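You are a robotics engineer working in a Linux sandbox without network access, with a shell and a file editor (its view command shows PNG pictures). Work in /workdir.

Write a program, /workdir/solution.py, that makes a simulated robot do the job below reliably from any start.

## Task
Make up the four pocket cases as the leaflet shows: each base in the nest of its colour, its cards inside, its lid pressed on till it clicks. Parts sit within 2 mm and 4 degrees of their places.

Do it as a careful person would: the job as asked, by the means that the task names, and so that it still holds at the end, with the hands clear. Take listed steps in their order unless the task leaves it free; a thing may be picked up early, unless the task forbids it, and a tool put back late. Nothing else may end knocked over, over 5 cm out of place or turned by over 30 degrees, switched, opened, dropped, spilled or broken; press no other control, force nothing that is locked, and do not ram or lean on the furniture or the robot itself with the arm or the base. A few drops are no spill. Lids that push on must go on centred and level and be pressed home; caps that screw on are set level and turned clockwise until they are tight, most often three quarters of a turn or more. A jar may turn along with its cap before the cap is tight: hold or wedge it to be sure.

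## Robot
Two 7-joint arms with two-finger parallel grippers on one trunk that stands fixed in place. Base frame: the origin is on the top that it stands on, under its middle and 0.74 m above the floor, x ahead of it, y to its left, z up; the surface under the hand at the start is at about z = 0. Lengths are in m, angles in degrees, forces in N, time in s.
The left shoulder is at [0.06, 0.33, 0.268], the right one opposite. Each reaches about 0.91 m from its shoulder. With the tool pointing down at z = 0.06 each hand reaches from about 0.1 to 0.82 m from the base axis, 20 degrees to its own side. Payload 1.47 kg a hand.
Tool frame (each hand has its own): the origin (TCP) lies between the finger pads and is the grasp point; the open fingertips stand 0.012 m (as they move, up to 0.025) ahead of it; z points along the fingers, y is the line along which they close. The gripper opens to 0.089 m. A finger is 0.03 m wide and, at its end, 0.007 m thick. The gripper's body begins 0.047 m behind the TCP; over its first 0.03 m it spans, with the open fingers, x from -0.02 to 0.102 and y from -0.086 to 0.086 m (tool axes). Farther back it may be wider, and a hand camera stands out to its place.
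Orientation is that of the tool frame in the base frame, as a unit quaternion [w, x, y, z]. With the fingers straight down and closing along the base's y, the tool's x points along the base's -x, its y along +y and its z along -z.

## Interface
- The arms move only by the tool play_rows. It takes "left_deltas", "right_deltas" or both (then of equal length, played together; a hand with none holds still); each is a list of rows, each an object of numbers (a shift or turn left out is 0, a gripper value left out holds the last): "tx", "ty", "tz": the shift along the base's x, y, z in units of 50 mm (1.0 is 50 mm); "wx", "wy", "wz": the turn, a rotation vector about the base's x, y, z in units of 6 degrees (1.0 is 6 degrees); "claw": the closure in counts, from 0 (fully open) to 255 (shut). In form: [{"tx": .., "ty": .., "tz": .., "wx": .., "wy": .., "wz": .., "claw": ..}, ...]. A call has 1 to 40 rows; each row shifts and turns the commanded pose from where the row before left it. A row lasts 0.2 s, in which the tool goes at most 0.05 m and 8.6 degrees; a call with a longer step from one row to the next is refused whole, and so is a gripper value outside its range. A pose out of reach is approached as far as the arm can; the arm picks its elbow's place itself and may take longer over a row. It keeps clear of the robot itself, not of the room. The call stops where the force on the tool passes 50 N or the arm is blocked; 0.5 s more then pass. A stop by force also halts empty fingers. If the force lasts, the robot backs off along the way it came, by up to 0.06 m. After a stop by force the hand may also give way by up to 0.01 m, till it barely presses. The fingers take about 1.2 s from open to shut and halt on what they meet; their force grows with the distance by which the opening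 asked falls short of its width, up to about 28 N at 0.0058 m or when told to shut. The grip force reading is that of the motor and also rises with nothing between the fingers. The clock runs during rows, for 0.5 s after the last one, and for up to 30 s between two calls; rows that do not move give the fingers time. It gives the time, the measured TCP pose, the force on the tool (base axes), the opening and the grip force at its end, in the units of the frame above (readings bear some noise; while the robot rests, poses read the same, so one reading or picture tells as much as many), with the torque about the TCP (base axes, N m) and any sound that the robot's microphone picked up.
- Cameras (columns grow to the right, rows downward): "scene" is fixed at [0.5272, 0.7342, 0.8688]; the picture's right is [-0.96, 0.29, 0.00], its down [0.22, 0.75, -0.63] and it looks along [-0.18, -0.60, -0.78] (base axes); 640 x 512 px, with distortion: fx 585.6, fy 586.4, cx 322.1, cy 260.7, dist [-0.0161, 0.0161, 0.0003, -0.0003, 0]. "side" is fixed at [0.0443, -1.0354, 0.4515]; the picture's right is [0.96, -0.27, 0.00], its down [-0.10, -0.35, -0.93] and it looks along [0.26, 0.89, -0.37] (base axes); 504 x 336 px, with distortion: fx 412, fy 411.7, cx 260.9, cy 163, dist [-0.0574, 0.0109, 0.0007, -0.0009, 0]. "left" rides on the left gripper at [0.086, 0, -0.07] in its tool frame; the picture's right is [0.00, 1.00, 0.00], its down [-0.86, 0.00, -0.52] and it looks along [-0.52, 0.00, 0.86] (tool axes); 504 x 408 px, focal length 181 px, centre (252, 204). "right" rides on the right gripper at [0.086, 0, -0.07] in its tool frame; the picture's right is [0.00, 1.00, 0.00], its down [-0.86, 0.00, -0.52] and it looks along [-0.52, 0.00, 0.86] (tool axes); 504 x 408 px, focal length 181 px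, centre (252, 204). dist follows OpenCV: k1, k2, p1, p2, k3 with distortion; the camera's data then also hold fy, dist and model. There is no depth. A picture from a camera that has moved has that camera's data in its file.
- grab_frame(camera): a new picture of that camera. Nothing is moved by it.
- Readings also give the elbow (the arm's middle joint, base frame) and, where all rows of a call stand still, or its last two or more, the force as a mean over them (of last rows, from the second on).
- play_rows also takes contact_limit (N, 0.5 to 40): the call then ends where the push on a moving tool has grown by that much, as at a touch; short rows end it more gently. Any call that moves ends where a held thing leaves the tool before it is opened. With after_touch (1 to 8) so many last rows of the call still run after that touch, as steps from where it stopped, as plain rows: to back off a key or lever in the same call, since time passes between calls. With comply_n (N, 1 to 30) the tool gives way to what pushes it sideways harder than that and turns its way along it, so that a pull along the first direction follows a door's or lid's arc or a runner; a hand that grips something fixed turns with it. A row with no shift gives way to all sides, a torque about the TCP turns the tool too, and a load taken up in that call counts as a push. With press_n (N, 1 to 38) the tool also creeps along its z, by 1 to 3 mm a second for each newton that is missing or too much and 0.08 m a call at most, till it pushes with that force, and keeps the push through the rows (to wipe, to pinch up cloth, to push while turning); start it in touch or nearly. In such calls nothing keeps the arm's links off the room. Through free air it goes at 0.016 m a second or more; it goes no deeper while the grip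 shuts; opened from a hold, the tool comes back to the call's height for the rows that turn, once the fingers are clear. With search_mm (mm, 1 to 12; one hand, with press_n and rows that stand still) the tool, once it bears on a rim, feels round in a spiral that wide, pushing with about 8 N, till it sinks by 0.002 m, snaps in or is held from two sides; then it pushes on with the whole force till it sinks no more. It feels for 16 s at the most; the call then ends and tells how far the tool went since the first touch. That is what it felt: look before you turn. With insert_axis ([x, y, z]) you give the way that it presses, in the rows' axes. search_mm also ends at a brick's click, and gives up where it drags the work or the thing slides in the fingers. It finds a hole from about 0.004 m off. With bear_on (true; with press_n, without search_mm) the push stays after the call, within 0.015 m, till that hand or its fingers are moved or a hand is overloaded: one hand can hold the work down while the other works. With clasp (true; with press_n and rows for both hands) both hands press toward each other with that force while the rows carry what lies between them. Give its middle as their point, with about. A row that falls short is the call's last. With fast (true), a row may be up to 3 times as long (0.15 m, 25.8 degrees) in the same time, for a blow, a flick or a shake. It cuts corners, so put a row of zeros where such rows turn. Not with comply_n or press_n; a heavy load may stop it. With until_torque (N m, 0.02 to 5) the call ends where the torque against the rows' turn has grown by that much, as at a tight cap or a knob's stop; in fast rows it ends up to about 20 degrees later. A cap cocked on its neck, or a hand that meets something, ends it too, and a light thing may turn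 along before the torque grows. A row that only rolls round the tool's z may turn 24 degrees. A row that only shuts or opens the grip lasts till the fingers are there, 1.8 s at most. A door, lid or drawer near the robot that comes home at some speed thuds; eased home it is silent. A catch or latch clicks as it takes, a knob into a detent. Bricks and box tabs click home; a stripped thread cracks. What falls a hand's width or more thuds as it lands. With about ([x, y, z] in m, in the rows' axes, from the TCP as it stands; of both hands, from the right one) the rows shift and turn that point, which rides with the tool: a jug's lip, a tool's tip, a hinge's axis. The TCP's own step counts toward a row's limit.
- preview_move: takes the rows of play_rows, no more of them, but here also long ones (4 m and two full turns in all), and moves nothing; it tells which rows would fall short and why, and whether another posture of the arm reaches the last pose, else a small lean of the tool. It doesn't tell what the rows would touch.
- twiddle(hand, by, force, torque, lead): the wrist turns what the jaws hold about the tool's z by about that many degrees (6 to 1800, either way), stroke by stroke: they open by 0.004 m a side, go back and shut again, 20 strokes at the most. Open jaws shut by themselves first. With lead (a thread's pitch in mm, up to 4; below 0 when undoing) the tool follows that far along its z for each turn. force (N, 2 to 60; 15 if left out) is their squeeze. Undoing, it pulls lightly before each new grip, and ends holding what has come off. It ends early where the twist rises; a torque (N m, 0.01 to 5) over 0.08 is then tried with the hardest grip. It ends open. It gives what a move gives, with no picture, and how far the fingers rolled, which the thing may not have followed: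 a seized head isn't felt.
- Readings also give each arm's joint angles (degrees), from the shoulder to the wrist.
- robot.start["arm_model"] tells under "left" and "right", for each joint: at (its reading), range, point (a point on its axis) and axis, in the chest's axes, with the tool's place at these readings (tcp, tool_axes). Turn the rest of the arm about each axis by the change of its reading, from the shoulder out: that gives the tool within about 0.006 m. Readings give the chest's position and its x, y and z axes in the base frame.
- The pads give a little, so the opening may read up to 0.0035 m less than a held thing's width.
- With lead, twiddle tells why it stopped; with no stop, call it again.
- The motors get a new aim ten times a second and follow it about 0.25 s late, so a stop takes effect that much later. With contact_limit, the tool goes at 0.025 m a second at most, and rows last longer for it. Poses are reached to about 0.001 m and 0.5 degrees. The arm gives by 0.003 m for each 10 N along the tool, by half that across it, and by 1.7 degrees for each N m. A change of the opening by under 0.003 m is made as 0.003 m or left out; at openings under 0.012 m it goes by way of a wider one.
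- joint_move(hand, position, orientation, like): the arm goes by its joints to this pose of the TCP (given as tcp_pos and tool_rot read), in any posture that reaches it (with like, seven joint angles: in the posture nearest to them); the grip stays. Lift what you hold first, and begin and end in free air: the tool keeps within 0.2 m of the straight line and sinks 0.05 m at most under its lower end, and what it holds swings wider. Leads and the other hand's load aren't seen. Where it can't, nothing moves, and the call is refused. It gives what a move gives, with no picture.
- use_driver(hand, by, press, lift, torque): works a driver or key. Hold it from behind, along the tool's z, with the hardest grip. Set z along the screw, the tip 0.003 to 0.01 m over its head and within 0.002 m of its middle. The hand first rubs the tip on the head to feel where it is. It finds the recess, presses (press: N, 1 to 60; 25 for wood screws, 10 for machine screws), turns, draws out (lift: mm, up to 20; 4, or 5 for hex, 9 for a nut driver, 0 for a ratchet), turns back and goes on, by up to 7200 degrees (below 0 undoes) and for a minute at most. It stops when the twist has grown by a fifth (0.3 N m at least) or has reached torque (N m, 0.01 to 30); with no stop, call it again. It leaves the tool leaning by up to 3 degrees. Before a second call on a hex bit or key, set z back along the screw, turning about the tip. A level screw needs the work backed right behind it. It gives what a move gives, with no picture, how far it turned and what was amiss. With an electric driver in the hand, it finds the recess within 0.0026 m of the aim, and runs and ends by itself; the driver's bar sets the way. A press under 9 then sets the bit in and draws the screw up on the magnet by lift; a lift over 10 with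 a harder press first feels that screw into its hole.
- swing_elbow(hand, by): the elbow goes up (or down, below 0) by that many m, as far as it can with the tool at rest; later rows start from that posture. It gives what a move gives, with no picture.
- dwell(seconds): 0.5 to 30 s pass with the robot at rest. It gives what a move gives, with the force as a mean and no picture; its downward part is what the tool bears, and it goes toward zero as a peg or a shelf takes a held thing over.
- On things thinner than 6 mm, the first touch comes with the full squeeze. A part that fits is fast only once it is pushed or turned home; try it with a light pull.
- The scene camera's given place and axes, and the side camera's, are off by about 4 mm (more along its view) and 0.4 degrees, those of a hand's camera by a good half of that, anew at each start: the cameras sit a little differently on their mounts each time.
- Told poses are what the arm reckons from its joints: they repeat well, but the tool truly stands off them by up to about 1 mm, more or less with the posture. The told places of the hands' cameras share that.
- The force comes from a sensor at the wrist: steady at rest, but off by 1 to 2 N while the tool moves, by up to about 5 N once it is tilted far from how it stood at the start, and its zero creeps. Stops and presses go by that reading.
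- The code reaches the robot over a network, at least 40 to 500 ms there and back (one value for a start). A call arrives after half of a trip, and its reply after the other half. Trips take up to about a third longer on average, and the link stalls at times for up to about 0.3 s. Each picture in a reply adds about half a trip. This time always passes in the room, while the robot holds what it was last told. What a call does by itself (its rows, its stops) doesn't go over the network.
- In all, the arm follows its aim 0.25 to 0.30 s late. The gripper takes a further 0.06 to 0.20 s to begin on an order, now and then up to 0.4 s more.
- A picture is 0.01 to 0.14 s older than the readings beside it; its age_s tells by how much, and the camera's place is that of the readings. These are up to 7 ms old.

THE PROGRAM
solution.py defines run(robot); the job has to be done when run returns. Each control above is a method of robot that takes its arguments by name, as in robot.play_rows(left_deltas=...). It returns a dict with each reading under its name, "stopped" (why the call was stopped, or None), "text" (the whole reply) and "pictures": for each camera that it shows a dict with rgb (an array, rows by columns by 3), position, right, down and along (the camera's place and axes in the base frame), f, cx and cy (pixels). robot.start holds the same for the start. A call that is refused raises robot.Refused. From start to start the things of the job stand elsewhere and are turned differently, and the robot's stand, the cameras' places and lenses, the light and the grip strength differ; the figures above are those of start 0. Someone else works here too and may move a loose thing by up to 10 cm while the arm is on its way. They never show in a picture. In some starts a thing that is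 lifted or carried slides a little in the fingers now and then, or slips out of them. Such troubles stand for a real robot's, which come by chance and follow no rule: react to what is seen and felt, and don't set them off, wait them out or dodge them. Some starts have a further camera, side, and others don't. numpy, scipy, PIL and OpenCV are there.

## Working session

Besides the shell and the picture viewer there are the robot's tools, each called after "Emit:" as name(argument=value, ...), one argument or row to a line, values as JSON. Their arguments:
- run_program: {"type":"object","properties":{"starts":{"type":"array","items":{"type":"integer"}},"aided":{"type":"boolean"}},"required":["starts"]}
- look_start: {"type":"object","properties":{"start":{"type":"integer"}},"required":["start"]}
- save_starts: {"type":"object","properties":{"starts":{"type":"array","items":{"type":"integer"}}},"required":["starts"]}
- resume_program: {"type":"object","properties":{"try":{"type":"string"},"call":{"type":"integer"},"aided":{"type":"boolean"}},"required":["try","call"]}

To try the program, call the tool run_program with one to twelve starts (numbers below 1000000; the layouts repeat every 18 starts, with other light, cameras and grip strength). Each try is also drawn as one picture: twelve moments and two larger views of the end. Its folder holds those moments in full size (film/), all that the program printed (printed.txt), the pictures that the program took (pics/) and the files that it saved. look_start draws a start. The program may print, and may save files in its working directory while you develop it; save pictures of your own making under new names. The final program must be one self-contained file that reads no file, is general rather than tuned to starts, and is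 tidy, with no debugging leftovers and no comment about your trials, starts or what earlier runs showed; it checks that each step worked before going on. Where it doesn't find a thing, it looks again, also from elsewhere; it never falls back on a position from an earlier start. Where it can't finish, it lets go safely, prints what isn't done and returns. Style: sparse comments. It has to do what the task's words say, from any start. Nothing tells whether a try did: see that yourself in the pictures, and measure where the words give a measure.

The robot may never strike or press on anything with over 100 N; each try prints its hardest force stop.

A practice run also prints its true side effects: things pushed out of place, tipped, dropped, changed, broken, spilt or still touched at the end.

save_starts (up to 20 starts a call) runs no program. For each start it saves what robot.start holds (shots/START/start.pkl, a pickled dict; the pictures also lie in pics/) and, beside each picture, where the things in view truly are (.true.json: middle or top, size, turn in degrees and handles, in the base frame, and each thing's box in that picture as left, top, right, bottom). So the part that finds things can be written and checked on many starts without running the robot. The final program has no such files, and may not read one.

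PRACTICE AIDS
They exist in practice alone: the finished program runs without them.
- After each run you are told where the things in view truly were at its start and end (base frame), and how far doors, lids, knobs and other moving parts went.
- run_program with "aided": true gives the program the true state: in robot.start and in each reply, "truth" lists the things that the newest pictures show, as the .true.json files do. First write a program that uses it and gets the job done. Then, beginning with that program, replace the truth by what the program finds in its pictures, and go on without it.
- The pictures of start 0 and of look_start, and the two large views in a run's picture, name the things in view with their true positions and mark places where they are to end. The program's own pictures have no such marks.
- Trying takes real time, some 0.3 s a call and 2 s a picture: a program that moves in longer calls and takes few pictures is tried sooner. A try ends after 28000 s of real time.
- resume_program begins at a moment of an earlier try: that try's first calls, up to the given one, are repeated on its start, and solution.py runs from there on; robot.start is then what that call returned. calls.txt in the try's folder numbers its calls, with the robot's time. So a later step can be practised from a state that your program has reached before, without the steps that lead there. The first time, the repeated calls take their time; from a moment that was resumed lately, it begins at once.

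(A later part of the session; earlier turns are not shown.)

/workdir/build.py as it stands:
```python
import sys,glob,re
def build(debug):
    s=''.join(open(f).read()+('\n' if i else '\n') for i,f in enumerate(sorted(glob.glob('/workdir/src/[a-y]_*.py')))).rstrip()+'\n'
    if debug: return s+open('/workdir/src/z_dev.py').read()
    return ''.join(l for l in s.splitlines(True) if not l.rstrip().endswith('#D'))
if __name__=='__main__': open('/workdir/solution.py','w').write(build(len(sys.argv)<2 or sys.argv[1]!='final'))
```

Emit:
run_program(
  starts=[297383,769164,64771,188630,137151,442180,556931,294474,452767,645044,123891,680650],
)

```text
start 297383: the program ran to its end; ended at 434 s after 251 calls; force stops 0; side effects: none; picture: runs/034_start297383/film.png
truly, at the start (base frame, m): red pocket case base middle [0.34, -0.379, 0.009], turned -176.0 degrees; white card pack middle [0.311, 0.09, 0.011], turned -12.0 degrees; blue pocket case base middle [0.17, -0.073, 0.009], turned -5.0 degrees; yellow card pack middle [0.263, -0.634, 0.011], turned 31.0 degrees; green pocket case base middle [0.414, 0.058, 0.009], turned 156.0 degrees; pink card pack middle [0.425, -0.659, 0.011], turned 47.0 degrees; black pocket case base middle [0.466, -0.313, 0.009], turned 50.0 degrees; teal card pack middle [0.162, 0.088, 0.011], turned 14.0 degrees; red pocket case lid middle [0.122, -0.45, 0.013], turned 131.0 degrees; blue pocket case lid middle [0.458, 0.227, 0.013], turned 42.0 degrees; green pocket case lid middle [0.241, 0.27, 0.013], turned -6.0 degrees; black pocket case lid middle [0.427, -0.469, 0.013], turned 2.0 degrees; leaflet middle [0.645, -0.149, 0.133], turned -92.0 degrees
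truly, at the end (base frame, m): red pocket case base middle [0.417, -0.098, 0.018], turned -90.0 degrees; white card pack middle [0.417, -0.097, 0.025], turned -90.0 degrees; blue pocket case base middle [0.417, -0.202, 0.018], turned -90.0 degrees; yellow card pack middle [0.418, -0.202, 0.025], turned -90.0 degrees; green pocket case base middle [0.293, -0.098, 0.018], turned 90.0 degrees; pink card pack middle [0.294, -0.097, 0.025], turned -90.0 degrees; black pocket case base middle [0.293, -0.202, 0.018], turned 90.0 degrees; teal card pack middle [0.293, -0.202, 0.025], turned -90.0 degrees; red pocket case lid middle [0.417, -0.098, 0.027], turned -90.0 degrees; blue pocket case lid middle [0.417, -0.202, 0.027], turned -90.0 degrees; green pocket case lid middle [0.293, -0.098, 0.027], turned -90.0 degrees; black pocket case lid middle [0.293, -0.202, 0.027], turned 90.0 degrees
The red case is made up.
The blue case is made up.
The green case is made up.
The black case is made up.

start 769164: the program ran to its end; ended at 394 s after 247 calls; force stops 0; side effects: none; picture: runs/034_start769164/film.png
truly, at the start (base frame, m): red pocket case base middle [0.162, -0.076, 0.009], turned -141.0 degrees; white card pack middle [0.499, 0.336, 0.011], turned -29.0 degrees; blue pocket case base middle [0.134, 0.158, 0.009], turned 86.0 degrees; yellow card pack middle [0.259, -0.377, 0.011], turned -34.0 degrees; green pocket case base middle [0.369, 0.262, 0.009], turned -88.0 degrees; pink card pack middle [0.226, -0.21, 0.011], turned 12.0 degrees; black pocket case base middle [0.439, -0.123, 0.009], turned 95.0 degrees; teal card pack middle [0.423, 0.577, 0.011], turned -96.0 degrees; red pocket case lid middle [0.428, -0.489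, 0.013], turned -97.0 degrees; blue pocket case lid middle [0.456, 0.473, 0.013], turned -88.0 degrees; green pocket case lid middle [0.239, 0.376, 0.013], turned 162.0 degrees; black pocket case lid middle [0.382, -0.252, 0.013], turned 155.0 degrees; leaflet middle [0.65, -0.005, 0.133], turned -92.0 degrees
truly, at the end (base frame, m): red pocket case base middle [0.417, 0.103, 0.018], turned -90.0 degrees; white card pack middle [0.418, 0.103, 0.025], turned -90.0 degrees; blue pocket case base middle [0.417, -0.002, 0.018], turned 90.0 degrees; yellow card pack middle [0.417, -0.002, 0.025], turned -90.0 degrees; green pocket case base middle [0.293, 0.102, 0.018], turned -90.0 degrees; pink card pack middle [0.293, 0.102, 0.025], turned -90.0 degrees; black pocket case base middle [0.293, -0.001, 0.018], turned 90.0 degrees; teal card pack middle [0.293, -0.002, 0.025], turned -90.0 degrees; red pocket case lid middle [0.417, 0.103, 0.027], turned -90.0 degrees; blue pocket case lid middle [0.417, -0.002, 0.027], turned -90.0 degrees; green pocket case lid middle [0.293, 0.102, 0.027], turned 90.0 degrees; black pocket case lid middle [0.293, -0.001, 0.027], turned -90.0 degrees
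The red case is made up.
The blue case is made up.
The green case is made up.
The black case is made up.

start 64771: the program ran to its end; ended at 541 s after 310 calls; force stops 0; side effects: none; picture: runs/034_start64771/film.png
truly, at the start (base frame, m): red pocket case base middle [0.136, -0.009, 0.009], turned -155.0 degrees; white card pack middle [0.484, 0.509, 0.011], turned -71.0 degrees; blue pocket case base middle [0.26, 0.392, 0.009], turned 150.0 degrees; yellow card pack middle [0.358, -0.048, 0.011], turned -135.0 degrees; green pocket case base middle [0.403, 0.415, 0.009], turned -97.0 degrees; pink card pack middle [0.253, -0.101, 0.011], turned -23.0 degrees; black pocket case base middle [0.371, -0.173, 0.009], turned 4.0 degrees; teal card pack middle [0.118, 0.441, 0.011], turned -100.0 degrees; red pocket case lid middle [0.06, -0.14, 0.013], turned 124.0 degrees; blue pocket case lid middle [0.266, 0.519, 0.013], turned -108.0 degrees; green pocket case lid middle [0.16, 0.66, 0.013], turned -90.0 degrees; black pocket case lid middle [0.097, 0.12, 0.013], turned 161.0 degrees; leaflet middle [0.589, 0.215, 0.133], turned -94.0 degrees
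truly, at the end (base frame, m): red pocket case base middle [0.367, 0.252, 0.018], turned -90.0 degrees; white card pack middle [0.368, 0.251, 0.025], turned -90.0 degrees; blue pocket case base middle [0.367, 0.148, 0.018], turned 90.0 degrees; yellow card pack middle [0.368, 0.148, 0.025], turned -90.0 degrees; green pocket case base middle [0.243, 0.252, 0.018], turned 90.0 degrees; pink card pack middle [0.244, 0.253, 0.025], turned -90.0 degrees; black pocket case base middle [0.243, 0.149, 0.018], turned 90.0 degrees; teal card pack middle [0.244, 0.148, 0.025], turned -90.0 degrees; red pocket case lid middle [0.367, 0.252, 0.027], turned -90.0 degrees; blue pocket case lid middle [0.367, 0.148, 0.027], turned -90.0 degrees; green pocket case lid middle [0.243, 0.252, 0.027], turned 90.0 degrees; black pocket case lid middle [0.243, 0.149, 0.027], turned 90.0 degrees
The red case is made up.
The blue case is made up.
The green case is made up.
The black case is made up.

start 188630: the program ran to its end; ended at 589 s after 369 calls; force stops 0; side effects: none; picture: runs/034_start188630/film.png
truly, at the start (base frame, m): red pocket case base middle [0.12, -0.096, 0.009], turned 96.0 degrees; white card pack middle [0.433, 0.445, 0.011], turned 169.0 degrees; blue pocket case base middle [0.215, 0.34, 0.009], turned 41.0 degrees; yellow card pack middle [0.356, -0.223, 0.011], turned 35.0 degrees; green pocket case base middle [0.362, 0.295, 0.009], turned -87.0 degrees; pink card pack middle [0.163, -0.198, 0.011], turned -98.0 degrees; black pocket case base middle [0.286, -0.088, 0.009], turned 18.0 degrees; teal card pack middle [0.019, 0.459, 0.011], turned -1.0 degrees; red pocket case lid middle [0.227, -0.338, 0.013], turned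 -133.0 degrees; blue pocket case lid middle [0.409, 0.554, 0.013], turned -91.0 degrees; green pocket case lid middle [0.21, 0.529, 0.013], turned 9.0 degrees; black pocket case lid middle [0.385, -0.392, 0.013], turned -37.0 degrees; leaflet middle [0.588, 0.078, 0.133], turned -95.0 degrees
truly, at the end (base frame, m): red pocket case base middle [0.367, 0.152, 0.018], turned 90.0 degrees; white card pack middle [0.368, 0.153, 0.025], turned -90.0 degrees; blue pocket case base middle [0.367, 0.048, 0.018], turned 90.0 degrees; yellow card pack middle [0.368, 0.048, 0.025], turned -90.0 degrees; green pocket case base middle [0.243, 0.152, 0.018], turned -90.0 degrees; pink card pack middle [0.244, 0.153, 0.025], turned -90.0 degrees; black pocket case base middle [0.243, 0.049, 0.018], turned 90.0 degrees; teal card pack middle [0.244, 0.048, 0.025], turned -90.0 degrees; red pocket case lid middle [0.367, 0.152, 0.027], turned -90.0 degrees; blue pocket case lid middle [0.367, 0.048, 0.027], turned -90.0 degrees; green pocket case lid middle [0.243, 0.152, 0.027], turned -90.0 degrees; black pocket case lid middle [0.243, 0.049, 0.027], turned 90.0 degrees
blue base: it slipped out of the fingers
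teal card pack: the fingers met something
yellow card pack: it has shifted in the fingers
The red case is made up.
The blue case is made up.
The green case is made up.
The black case is made up.

start 137151: the program ran to its end; ended at 532 s after 294 calls; force stops 0; side effects: none; picture: runs/034_start137151/film.png
truly, at the start (base frame, m): red pocket case base middle [0.193, -0.207, 0.009], turned 69.0 degrees; white card pack middle [0.429, 0.276, 0.011], turned 142.0 degrees; blue pocket case base middle [0.198, 0.108, 0.009], turned -58.0 degrees; yellow card pack middle [0.315, -0.364, 0.011], turned 71.0 degrees; green pocket case base middle [0.441, 0.143, 0.009], turned -123.0 degrees; pink card pack middle [0.158, -0.067, 0.011], turned -50.0 degrees; black pocket case base middle [0.415, -0.224, 0.009], turned -80.0 degrees; teal card pack middle [0.218, 0.288, 0.011], turned -111.0 degrees; red pocket case lid middle [0.356, -0.489, 0.013], turned 143.0 degrees; blue pocket case lid middle [0.423, 0.445, 0.013], turned 145.0 degrees; green pocket case lid middle [0.298, 0.483, 0.013], turned 8.0 degrees; black pocket case lid middle [0.541, -0.375, 0.013], turned -120.0 degrees; leaflet middle [0.649, 0.016, 0.133], turned -86.0 degrees
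truly, at the end (base frame, m): red pocket case base middle [0.417, 0.003, 0.018], turned 90.0 degrees; white card pack middle [0.418, 0.003, 0.025], turned -90.0 degrees; blue pocket case base middle [0.417, -0.102, 0.018], turned -90.0 degrees; yellow card pack middle [0.418, -0.102, 0.025], turned -90.0 degrees; green pocket case base middle [0.293, 0.002, 0.018], turned -90.0 degrees; black pocket case base middle [0.294, -0.101, 0.018], turned -90.0 degrees; teal card pack middle [0.294, -0.101, 0.025], turned -90.0 degrees; red pocket case lid middle [0.417, 0.003, 0.027], turned -90.0 degrees; blue pocket case lid middle [0.417, -0.102, 0.027], turned 90.0 degrees; green pocket case lid middle [0.293, 0.002, 0.027], turned -90.0 degrees; black pocket case lid middle [0.294, -0.101, 0.027], turned -90.0 degrees
red lid: it has shifted in the fingers
The red case is made up.
The blue case is made up.
The green case is made up.
The black case is made up.

start 442180: the program ran to its end; ended at 540 s after 265 calls; force stops 0; side effects: none; picture: runs/034_start442180/film.png
truly, at the start (base frame, m): red pocket case base middle [0.319, -0.392, 0.009], turned 175.0 degrees; white card pack middle [0.421, 0.132, 0.011], turned 118.0 degrees; blue pocket case base middle [0.316, 0.016, 0.009], turned -92.0 degrees; yellow card pack middle [0.423, -0.482, 0.011], turned -26.0 degrees; green pocket case base middle [0.171, -0.105, 0.009], turned 17.0 degrees; pink card pack middle [0.199, -0.443, 0.011], turned 36.0 degrees; black pocket case base middle [0.44, -0.338, 0.009], turned -96.0 degrees; teal card pack middle [0.297, 0.125, 0.011], turned -82.0 degrees; red pocket case lid middle [0.221, -0.598, 0.013], turned 132.0 degrees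; blue pocket case lid middle [0.543, 0.307, 0.013], turned 28.0 degrees; green pocket case lid middle [0.12, 0.173, 0.013], turned -71.0 degrees; black pocket case lid middle [0.399, -0.64, 0.013], turned 41.0 degrees; leaflet middle [0.643, -0.082, 0.133], turned -87.0 degrees
truly, at the end (base frame, m): red pocket case base middle [0.417, -0.098, 0.018], turned -90.0 degrees; white card pack middle [0.417, -0.098, 0.025], turned -90.0 degrees; blue pocket case base middle [0.418, -0.202, 0.018], turned -90.0 degrees; yellow card pack middle [0.418, -0.203, 0.025], turned -90.0 degrees; green pocket case base middle [0.293, -0.098, 0.018], turned -90.0 degrees; pink card pack middle [0.294, -0.098, 0.025], turned -90.0 degrees; black pocket case base middle [0.293, -0.201, 0.018], turned -90.0 degrees; teal card pack middle [0.294, -0.202, 0.025], turned -90.0 degrees; red pocket case lid middle [0.417, -0.098, 0.027], turned -90.0 degrees; blue pocket case lid middle [0.418, -0.202, 0.027], turned -90.0 degrees; green pocket case lid middle [0.293, -0.098, 0.027], turned -90.0 degrees; black pocket case lid middle [0.293, -0.201, 0.027], turned 90.0 degrees
yellow card pack: the fingers didn't shut on it
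The red case is made up.
The blue case is made up.
The green case is made up.
The black case is made up.

start 556931: the program ran to its end; ended at 763 s after 512 calls; force stops 0; side effects: none; picture: runs/034_start556931/film.png
truly, at the start (base frame, m): red pocket case base middle [0.112, -0.009, 0.009], turned -176.0 degrees; white card pack middle [0.45, 0.399, 0.011], turned 75.0 degrees; blue pocket case base middle [0.187, 0.248, 0.009], turned 171.0 degrees; yellow card pack middle [0.319, -0.259, 0.011], turned -103.0 degrees; green pocket case base middle [0.36, 0.229, 0.009], turned 75.0 degrees; pink card pack middle [0.036, -0.204, 0.011], turned 57.0 degrees; black pocket case base middle [0.309, -0.156, 0.009], turned -180.0 degrees; teal card pack middle [0.188, 0.372, 0.011], turned -114.0 degrees; red pocket case lid middle [0.205, -0.367, 0.013], turned 25.0 degrees; blue pocket case lid middle [0.421, 0.537, 0.013], turned -22.0 degrees; green pocket case lid middle [0.234, 0.511, 0.013], turned -173.0 degrees; black pocket case lid middle [0.341, -0.424, 0.013], turned -6.0 degrees; leaflet middle [0.59, 0.071, 0.133], turned -86.0 degrees
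truly, at the end (base frame, m): red pocket case base middle [0.367, 0.102, 0.018], turned 90.0 degrees; white card pack middle [0.367, 0.102, 0.025], turned -90.0 degrees; blue pocket case base middle [0.367, -0.002, 0.018], turned 90.0 degrees; yellow card pack middle [0.367, -0.002, 0.025], turned -90.0 degrees; green pocket case base middle [0.243, 0.102, 0.018], turned 90.0 degrees; pink card pack middle [0.243, 0.102, 0.025], turned -90.0 degrees; black pocket case base middle [0.243, -0.002, 0.018], turned -90.0 degrees; teal card pack middle [0.243, -0.001, 0.025], turned -90.0 degrees; red pocket case lid middle [0.367, 0.102, 0.027], turned 90.0 degrees; blue pocket case lid middle [0.367, -0.002, 0.027], turned -90.0 degrees; green pocket case lid middle [0.243, 0.102, 0.027], turned 90.0 degrees; black pocket case lid middle [0.243, -0.002, 0.027], turned 90.0 degrees
red base: it slipped out of the fingers
red base: it slipped out of the fingers
red base: it slipped out of the fingers
pink card pack: it slipped out of the fingers
pink card pack: it slipped out of the fingers
red lid: neither hand can take it as it lies
The red case is made up.
The blue case is made up.
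The green case is made up.
The black case is made up.

start 294474: the program ran to its end; ended at 456 s after 265 calls; force stops 0; side effects: none; picture: runs/034_start294474/film.png
truly, at the start (base frame, m): red pocket case base middle [0.556, -0.323, 0.009], turned -89.0 degrees; white card pack middle [0.427, 0.365, 0.011], turned 174.0 degrees; blue pocket case base middle [0.163, 0.165, 0.009], turned 140.0 degrees; yellow card pack middle [0.304, -0.035, 0.011], turned -26.0 degrees; green pocket case base middle [0.289, 0.435, 0.009], turned -166.0 degrees; pink card pack middle [0.124, 0.022, 0.011], turned -53.0 degrees; black pocket case base middle [0.439, -0.082, 0.009], turned -33.0 degrees; teal card pack middle [0.198, 0.473, 0.011], turned 174.0 degrees; red pocket case lid middle [0.104, -0.193, 0.013], turned -172.0 degrees; blue pocket case lid middle [0.423, 0.524, 0.013], turned -64.0 degrees; green pocket case lid middle [0.362, 0.629, 0.013], turned 101.0 degrees; black pocket case lid middle [0.302, -0.179, 0.013], turned 113.0 degrees; leaflet middle [0.64, 0.12, 0.133], turned -92.0 degrees
truly, at the end (base frame, m): red pocket case base middle [0.417, 0.202, 0.018], turned -90.0 degrees; white card pack middle [0.418, 0.202, 0.025], turned -90.0 degrees; blue pocket case base middle [0.417, 0.098, 0.018], turned 90.0 degrees; yellow card pack middle [0.418, 0.098, 0.025], turned -90.0 degrees; green pocket case base middle [0.293, 0.202, 0.018], turned 90.0 degrees; pink card pack middle [0.293, 0.202, 0.025], turned -90.0 degrees; black pocket case base middle [0.293, 0.098, 0.018], turned -90.0 degrees; teal card pack middle [0.293, 0.098, 0.025], turned -90.0 degrees; red pocket case lid middle [0.417,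 0.202, 0.027], turned -90.0 degrees; blue pocket case lid middle [0.417, 0.098, 0.027], turned -90.0 degrees; green pocket case lid middle [0.293, 0.202, 0.027], turned 90.0 degrees; black pocket case lid middle [0.293, 0.098, 0.027], turned 90.0 degrees
The red case is made up.
The blue case is made up.
The green case is made up.
The black case is made up.

start 452767: the program ran to its end; ended at 648 s after 354 calls; force stops 0; side effects: none; picture: runs/034_start452767/film.png
truly, at the start (base frame, m): red pocket case base middle [0.472, -0.391, 0.009], turned 121.0 degrees; white card pack middle [0.289, 0.125, 0.011], turned 112.0 degrees; blue pocket case base middle [0.191, -0.186, 0.009], turned 124.0 degrees; yellow card pack middle [0.769, -0.263, 0.011], turned 138.0 degrees; green pocket case base middle [0.327, 0.003, 0.009], turned 149.0 degrees; pink card pack middle [0.371, -0.501, 0.011], turned -134.0 degrees; black pocket case base middle [0.61, -0.333, 0.009], turned 61.0 degrees; teal card pack middle [0.18, 0.023, 0.011], turned -24.0 degrees; red pocket case lid middle [0.516, -0.55, 0.013], turned 163.0 degrees; blue pocket case lid middle [0.163, 0.194, 0.013], turned -1.0 degrees; green pocket case lid middle [0.0, 0.125, 0.013], turned 131.0 degrees; black pocket case lid middle [0.724, -0.466, 0.013], turned 40.0 degrees; leaflet middle [0.616, 0.0, 0.133], turned -41.0 degrees
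truly, at the end (base frame, m): red pocket case base middle [0.436, -0.128, 0.018], turned 135.0 degrees; white card pack middle [0.436, -0.128, 0.025], turned -45.0 degrees; blue pocket case base middle [0.509, -0.202, 0.018], turned 135.0 degrees; yellow card pack middle [0.509, -0.202, 0.025], turned -45.0 degrees; green pocket case base middle [0.348, -0.216, 0.018], turned 135.0 degrees; pink card pack middle [0.348, -0.215, 0.025], turned -45.0 degrees; black pocket case base middle [0.421, -0.289, 0.018], turned 135.0 degrees; teal card pack middle [0.421, -0.289, 0.025], turned -45.0 degrees; red pocket case lid middle [0.436, -0.128, 0.027], turned 135.0 degrees; blue pocket case lid middle [0.509, -0.202, 0.027], turned -45.0 degrees; green pocket case lid middle [0.348, -0.216, 0.027], turned 135.0 degrees; black pocket case lid middle [0.421, -0.289, 0.027], turned 135.0 degrees; leaflet middle [0.616, 0.0, 0.133], turned -41.0 degrees
blue base: the arm didn't get down to it
white card pack: it has shifted in the fingers
green lid: it has shifted in the fingers
The red case is made up.
The blue case is made up.
The green case is made up.
The black case is made up.

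start 645044: the program ran to its end; ended at 444 s after 294 calls; force stops 0; side effects: none; picture: runs/034_start645044/film.png
truly, at the start (base frame, m): red pocket case base middle [0.201, -0.324, 0.009], turned -27.0 degrees; white card pack middle [0.459, 0.193, 0.011], turned -53.0 degrees; blue pocket case base middle [0.258, 0.064, 0.009], turned 97.0 degrees; yellow card pack middle [0.481, -0.436, 0.011], turned -22.0 degrees; green pocket case base middle [0.392, 0.071, 0.009], turned 112.0 degrees; pink card pack middle [0.145, -0.462, 0.011], turned -156.0 degrees; black pocket case base middle [0.326, -0.374, 0.009], turned -145.0 degrees; teal card pack middle [0.095, 0.035, 0.011], turned -174.0 degrees; red pocket case lid middle [0.283, -0.54, 0.013], turned 135.0 degrees; blue pocket case lid middle [0.393, 0.34, 0.013], turned -41.0 degrees; green pocket case lid middle [0.225, 0.237, 0.013], turned -18.0 degrees; black pocket case lid middle [0.581, -0.544, 0.013], turned -98.0 degrees; leaflet middle [0.62, -0.136, 0.133], turned -100.0 degrees
truly, at the end (base frame, m): red pocket case base middle [0.417, -0.097, 0.018], turned -90.0 degrees; white card pack middle [0.417, -0.098, 0.025], turned -90.0 degrees; blue pocket case base middle [0.418, -0.202, 0.018], turned 90.0 degrees; yellow card pack middle [0.418, -0.203, 0.025], turned -90.0 degrees; green pocket case base middle [0.293, -0.097, 0.018], turned 90.0 degrees; pink card pack middle [0.294, -0.097, 0.025], turned -90.0 degrees; black pocket case base middle [0.294, -0.201, 0.018], turned -90.0 degrees; teal card pack middle [0.294, -0.201, 0.025], turned -90.0 degrees; red pocket case lid middle [0.417, -0.097, 0.027], turned -90.0 degrees; blue pocket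 case lid middle [0.418, -0.202, 0.027], turned -90.0 degrees; green pocket case lid middle [0.293, -0.097, 0.027], turned -90.0 degrees; black pocket case lid middle [0.294, -0.201, 0.027], turned -90.0 degrees
The red case is made up.
The blue case is made up.
The green case is made up.
The black case is made up.

start 123891: the program ran to its end; ended at 602 s after 367 calls; force stops 0; side effects: none; picture: runs/034_start123891/film.png
truly, at the start (base frame, m): red pocket case base middle [0.096, -0.217, 0.009], turned -78.0 degrees; white card pack middle [0.406, 0.257, 0.011], turned -82.0 degrees; blue pocket case base middle [0.169, 0.087, 0.009], turned -90.0 degrees; yellow card pack middle [0.457, -0.26, 0.011], turned 2.0 degrees; green pocket case base middle [0.411, 0.144, 0.009], turned 29.0 degrees; pink card pack middle [0.252, -0.384, 0.011], turned -178.0 degrees; black pocket case base middle [0.232, -0.245, 0.009], turned -169.0 degrees; teal card pack middle [0.193, 0.24, 0.011], turned -78.0 degrees; red pocket case lid middle [0.174, -0.548, 0.013], turned 104.0 degrees; blue pocket case lid middle [0.443, 0.407, 0.013], turned 26.0 degrees; green pocket case lid middle [0.187, 0.383, 0.013], turned 31.0 degrees; black pocket case lid middle [0.53, -0.462, 0.013], turned 173.0 degrees; leaflet middle [0.646, -0.092, 0.133], turned -87.0 degrees
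truly, at the end (base frame, m): red pocket case base middle [0.417, 0.003, 0.018], turned -90.0 degrees; white card pack middle [0.418, 0.003, 0.025], turned -90.0 degrees; blue pocket case base middle [0.418, -0.102, 0.018], turned -90.0 degrees; yellow card pack middle [0.417, -0.102, 0.025], turned -90.0 degrees; green pocket case base middle [0.293, 0.002, 0.018], turned 90.0 degrees; pink card pack middle [0.294, 0.002, 0.025], turned -90.0 degrees; black pocket case base middle [0.294, -0.101, 0.018], turned -90.0 degrees; teal card pack middle [0.294, -0.101, 0.025], turned -90.0 degrees; red pocket case lid middle [0.417, 0.003, 0.027], turned -90.0 degrees; blue pocket case lid middle [0.418, -0.102, 0.027], turned -90.0 degrees; green pocket case lid middle [0.293, 0.001, 0.028], turned -90.0 degrees; black pocket case lid middle [0.294, -0.101, 0.027], turned -90.0 degrees
yellow card pack: it didn't go in
red lid: it has shifted in the fingers
The red case is made up.
The blue case is made up.
The green case is made up.
The black case is made up.

start 680650: the program ran to its end; ended at 569 s after 306 calls; force stops 0; side effects: none; picture: runs/034_start680650/film.png
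truly, at the start (base frame, m): red pocket case base middle [0.108, 0.077, 0.009], turned -98.0 degrees; white card pack middle [0.459, 0.482, 0.011], turned -113.0 degrees; blue pocket case base middle [0.239, 0.306, 0.009], turned 73.0 degrees; yellow card pack middle [0.291, -0.313, 0.011], turned 121.0 degrees; green pocket case base middle [0.429, 0.343, 0.009], turned 8.0 degrees; pink card pack middle [0.292, -0.158, 0.011], turned 161.0 degrees; black pocket case base middle [0.44, -0.096, 0.009], turned -126.0 degrees; teal card pack middle [0.337, 0.446, 0.011], turned -17.0 degrees; red pocket case lid middle [0.154, -0.2, 0.013], turned -148.0 degrees; blue pocket case lid middle [0.436, 0.638, 0.013], turned 36.0 degrees; green pocket case lid middle [0.185, 0.507, 0.013], turned -137.0 degrees; black pocket case lid middle [0.472, -0.316, 0.013], turned 168.0 degrees; leaflet middle [0.638, 0.276, 0.133], turned -93.0 degrees
truly, at the end (base frame, m): red pocket case base middle [0.417, 0.202, 0.018], turned -90.0 degrees; white card pack middle [0.417, 0.201, 0.025], turned -90.0 degrees; blue pocket case base middle [0.417, 0.098, 0.018], turned 90.0 degrees; yellow card pack middle [0.417, 0.098, 0.025], turned -90.0 degrees; green pocket case base middle [0.293, 0.202, 0.018], turned 90.0 degrees; pink card pack middle [0.294, 0.202, 0.025], turned -90.0 degrees; black pocket case base middle [0.293, 0.098, 0.018], turned -90.0 degrees; teal card pack middle [0.293, 0.098, 0.025], turned -90.0 degrees; red pocket case lid middle [0.417, 0.201, 0.028], turned -90.0 degrees; blue pocket case lid middle [0.417, 0.098, 0.027], turned -90.0 degrees; green pocket case lid middle [0.293, 0.202, 0.027], turned 90.0 degrees; black pocket case lid middle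 [0.293, 0.098, 0.027], turned -90.0 degrees
blue base: it slipped out of the fingers
The red case is made up.
The blue case is made up.
The green case is made up.
The black case is made up.
```

View /workdir/runs/034_start137151/film.png

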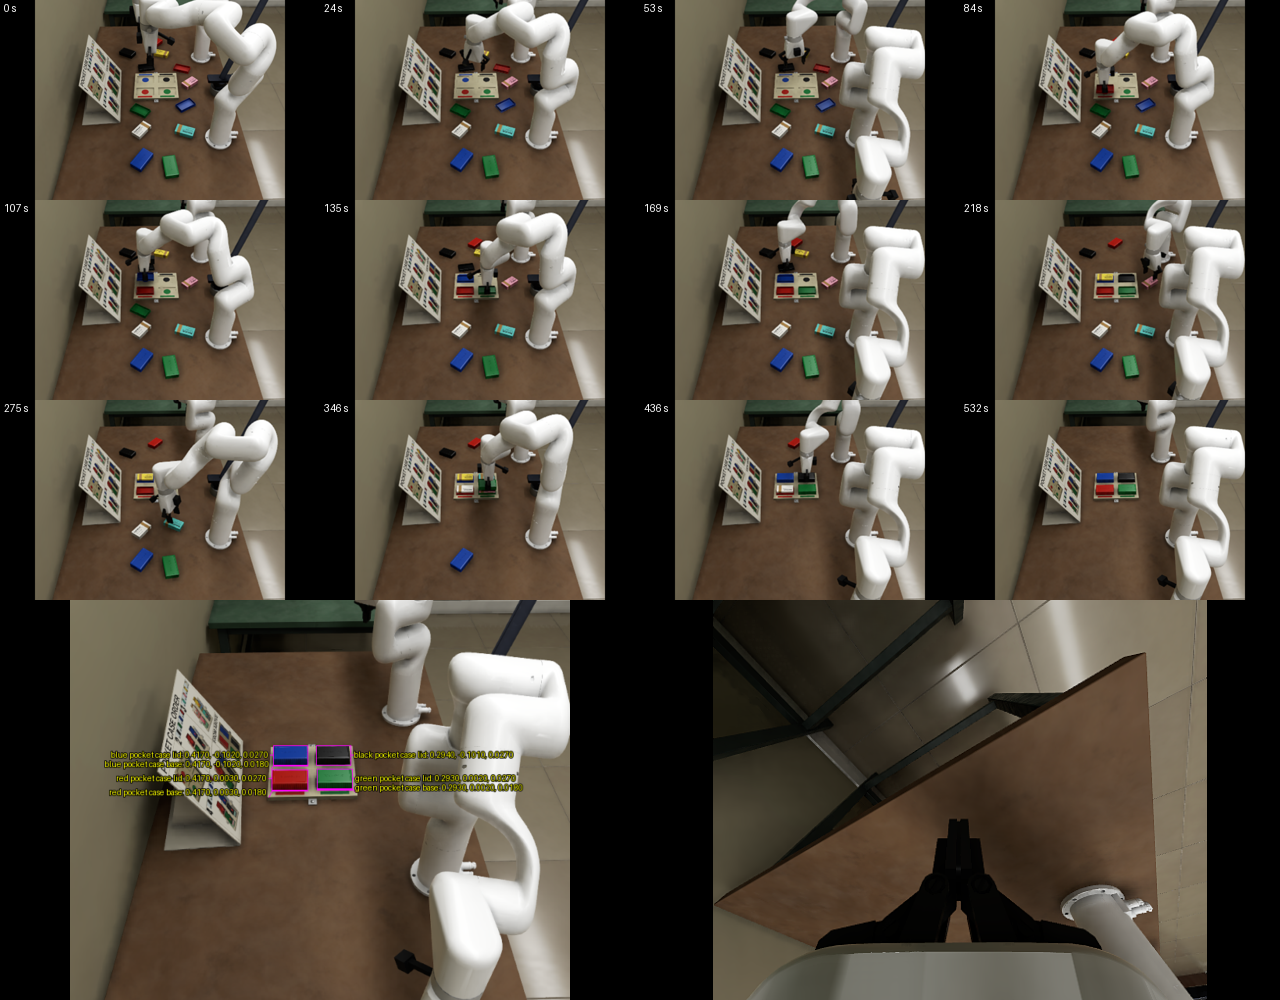

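```bash
cd /workdir && cat calls.py | head -30; ls runs/034_start556931 runs/034_start556931/film; grep -n "left the tool\|stopped" runs/034_start556931/calls.txt | cut -c1-200 | head -20; head -5 runs/034_start556931/calls.txt | cut -c1-300
```

```text
from lg import *
s,L=slim(sys.argv[1],sys.argv[2])
for i in range(int(sys.argv[3])-1,min(int(sys.argv[4]),len(L))):
    n,k,o=L[i]; h=side(k); rows=k.get(h+'_deltas') or []
    if isinstance(o,str): print(i+1,n,h,'REFUSED',o[:120]); continue
    if n=='preview_move': print(i+1,'preview',h[0],len(rows),o['text'].replace(' hand would fall short','')[:110]); continue
    if n=='grab_frame': print(i+1,'pic',h[0]); continue
    T=handpose(o,h); print(i+1,n[:5],h[0],len(rows),T[:3,3].round(3),stance(h,T)[[0,1,3,4]].round(2),'J',np.round(o[h+'_joint angles']).astype(int),'op %.4f'%o[h+'_opening'],'F',o[h+'_ft_force'] if np.abs(o[h+'_ft_force']).max()>2.5 else '',str(o.get('stopped') or '')[:90].replace(' hand): the force on the tool changed by as much as was asked; the commanded',' F'),o.get('heard') or '','REACH' if 'out of reach' in o['text'] else '')
runs/034_start556931:
calls.txt
film
film.png
pics
printed.txt
solution.py

runs/034_start556931/film:
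00_0s.png
01_26s.png
02_75s.png
03_98s.png
04_144s.png
05_182s.png
06_256s.png
07_320s.png
08_440s.png
09_555s.png
10_723s.png
11_763s.png
1 2.5 s swing_elbow
2 3.9 s joint_move
3 8.9 s play_rows
4 9.9 s swing_elbow
5 11.7 s joint_move
```

View /workdir/runs/034_start556931/film.png

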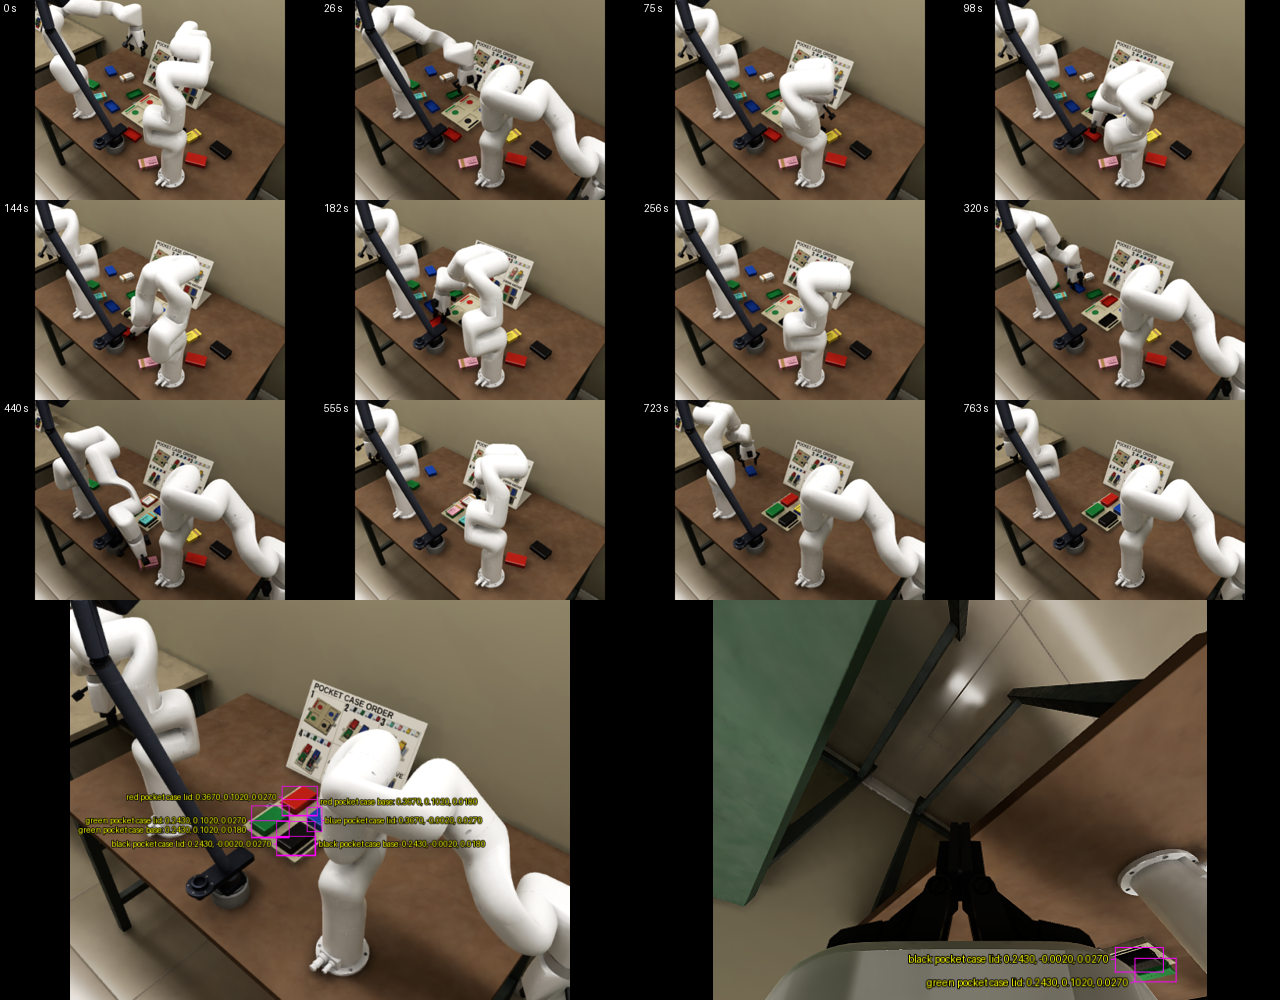

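```bash
cd /workdir && cat runs/034_start556931/printed.txt | head; ls runs/034_start556931/pics | wc -l; ls runs/034_start556931/pics | tr '\n' ' ' | cut -c1-1500; sed -n 20,140p runs/034_start556931/calls.txt | awk '{printf "%s:%s:%s ", $1,$2,substr($4,1,4)}'
```

```text
red base: it slipped out of the fingers
red base: it slipped out of the fingers
red base: it slipped out of the fingers
pink card pack: it slipped out of the fingers
pink card pack: it slipped out of the fingers
red lid: neither hand can take it as it lies
The red case is made up.
The blue case is made up.
The green case is made up.
The black case is made up.
220
000_left.json 000_left.png 000_right.json 000_right.png 000_scene.json 000_scene.png 000_side.json 000_side.png 012_left.json 012_left.png 016_left.json 016_left.png 022_left.json 022_left.png 032_right.json 032_right.png 038_right.json 038_right.png 042_right.json 042_right.png 045_right.json 045_right.png 051_right.json 051_right.png 057_right.json 057_right.png 062_right.json 062_right.png 065_right.json 065_right.png 071_right.json 071_right.png 074_right.json 074_right.png 080_right.json 080_right.png 097_right.json 097_right.png 100_right.json 100_right.png 104_right.json 104_right.png 108_right.json 108_right.png 111_right.json 111_right.png 124_right.json 124_right.png 129_right.json 129_right.png 133_right.json 133_right.png 136_right.json 136_right.png 140_right.json 140_right.png 148_right.json 148_right.png 152_right.json 152_right.png 155_right.json 155_right.png 167_right.json 167_right.png 173_right.json 173_right.png 176_right.json 176_right.png 180_right.json 180_right.png 183_right.json 183_right.png 190_right.json 190_right.png 194_right.json 194_right.png 198_right.json 198_right.png 209_right.json 209_right.png 211_right.json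 211_right.png 216_right.json 216_right.png 223_right.json 223_right.png 226_right.json 226_right.png 233_right.json 233_right.png 238_right.json 238_right.png 247_left.json 247_left.png 252_left.json 252_left.png 254_left.json 254_left.png 261_left.json 261_left.png 265_left.json 265_left.png 269_left.json 269_left.png 271_left.json 
20:35.3:swin 21:37.2:join 22:37.4:prev 23:43.2:play 24:44.2:swin 25:46.1:join 26:46.2:grab 27:46.9:prev 28:50.8:play 29:51.7:swin 30:53.5:join 31:53.6:grab 32:54.4:prev 33:58.3:play 34:58.4:grab 35:59.3:prev 36:61.3:play 37:61.4:grab 38:62.4:prev 39:66.8:play 40:67.8:swin 41:69.5:join 42:69.6:grab 43:71.5:prev 44:74.5:play 45:75.5:swin 46:77.0:join 47:77.1:grab 48:78.5:play 49:80.3:play 50:82.3:play 51:82.5:grab 52:86.5:play 53:86.6:grab 54:87.9:play 55:90.7:play 56:92.0:play 57:93.0:play 58:93.1:grab 59:94.0:prev 60:96.7:play 61:96.8:grab 62:98.0:prev 63:99.0:play 64:100.0:swin 65:101.5:join 66:101.6:grab 67:103.2:play 68:104.6:play 69:106.9:play 70:108.6:play 71:110.6:play 72:112.4:play 73:114.2:play 74:114.4:prev 75:115.5:play 76:116.8:play 77:117.9:play 78:118.0:prev 79:119.7:play 80:119.8:grab 81:120.1:prev 82:122.5:play 83:122.7:grab 84:122.9:prev 85:127.8:play 86:127.9:grab 87:133.2:prev 88:136.1:play 89:136.2:grab 90:137.0:prev 91:138.3:play 92:138.4:grab 93:138.8:prev 94:139.9:play 95:141.8:play 96:143.8:play 97:144.1:prev 98:146.8:play 99:148.2:play 100:149.3:play 101:149.5:prev 102:151.3:play 103:151.5:grab 104:151.7:prev 105:155.0:play 106:156.0:swin 107:157.3:join 108:157.4:grab 109:157.6:prev 110:160.1:play 111:160.2:grab 112:164.4:prev 113:168.1:play 114:168.3:grab 115:170.0:prev 116:171.3:play 117:171.4:grab 118:171.9:prev 119:173.0:play 120:174.8:play 121:176.9:play 122:177.2:prev 123:182.3:play 124:182.4:grab 125:187.0:play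 126:188.0:play 127:189.1:play 128:189.2:grab 129:190.1:prev 130:191.3:play 131:191.4:grab 132:194.1:play 133:195.2:play 134:197.6:play 135:198.7:play 136:199.8:play 137:200.6:play 138:201.7:play 139:203.6:play 140:205.6:play 
```

```bash
cd /workdir && python3 build.py && wc -l solution.py
```

```text
1732 solution.py
```

Emit:
run_program(
  starts=[556931],
)

```text
start 556931: the program ran to its end; ended at 841 s after 555 calls; force stops 0; side effects: none; picture: runs/035_start556931/film.png
truly, at the start (base frame, m): red pocket case base middle [0.112, -0.009, 0.009], turned -176.0 degrees; white card pack middle [0.45, 0.399, 0.011], turned 75.0 degrees; blue pocket case base middle [0.187, 0.248, 0.009], turned 171.0 degrees; yellow card pack middle [0.319, -0.259, 0.011], turned -103.0 degrees; green pocket case base middle [0.36, 0.229, 0.009], turned 75.0 degrees; pink card pack middle [0.036, -0.204, 0.011], turned 57.0 degrees; black pocket case base middle [0.309, -0.156, 0.009], turned -180.0 degrees; teal card pack middle [0.188, 0.372, 0.011], turned -114.0 degrees; red pocket case lid middle [0.205, -0.367, 0.013], turned 25.0 degrees; blue pocket case lid middle [0.421, 0.537, 0.013], turned -22.0 degrees; green pocket case lid middle [0.234, 0.511, 0.013], turned -173.0 degrees; black pocket case lid middle [0.341, -0.424, 0.013], turned -6.0 degrees; leaflet middle [0.59, 0.071, 0.133], turned -86.0 degrees
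truly, at the end (base frame, m): red pocket case base middle [0.367, 0.103, 0.018], turned -90.0 degrees; white card pack middle [0.368, 0.102, 0.025], turned -90.0 degrees; blue pocket case base middle [0.367, -0.002, 0.018], turned 90.0 degrees; yellow card pack middle [0.367, -0.002, 0.025], turned -90.0 degrees; green pocket case base middle [0.243, 0.102, 0.018], turned 90.0 degrees; pink card pack middle [0.244, 0.102, 0.025], turned -90.0 degrees; black pocket case base middle [0.243, -0.001, 0.018], turned -90.0 degrees; teal card pack middle [0.244, -0.002, 0.025], turned -90.0 degrees; red pocket case lid middle [0.367, 0.103, 0.027], turned 90.0 degrees; blue pocket case lid middle [0.367, -0.002, 0.027], turned -90.0 degrees; green pocket case lid middle [0.243, 0.102, 0.027], turned 90.0 degrees; black pocket case lid middle [0.243, -0.001, 0.027], turned 90.0 degrees
red base: the fingers didn't shut on it
blue base: it has shifted in the fingers
green base: neither hand can take it as it lies
pink card pack: it slipped out of the fingers
red lid: neither hand can take it as it lies
green lid: it has shifted in the fingers
blue lid: it slipped out of the fingers
blue lid: it didn't go in
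```

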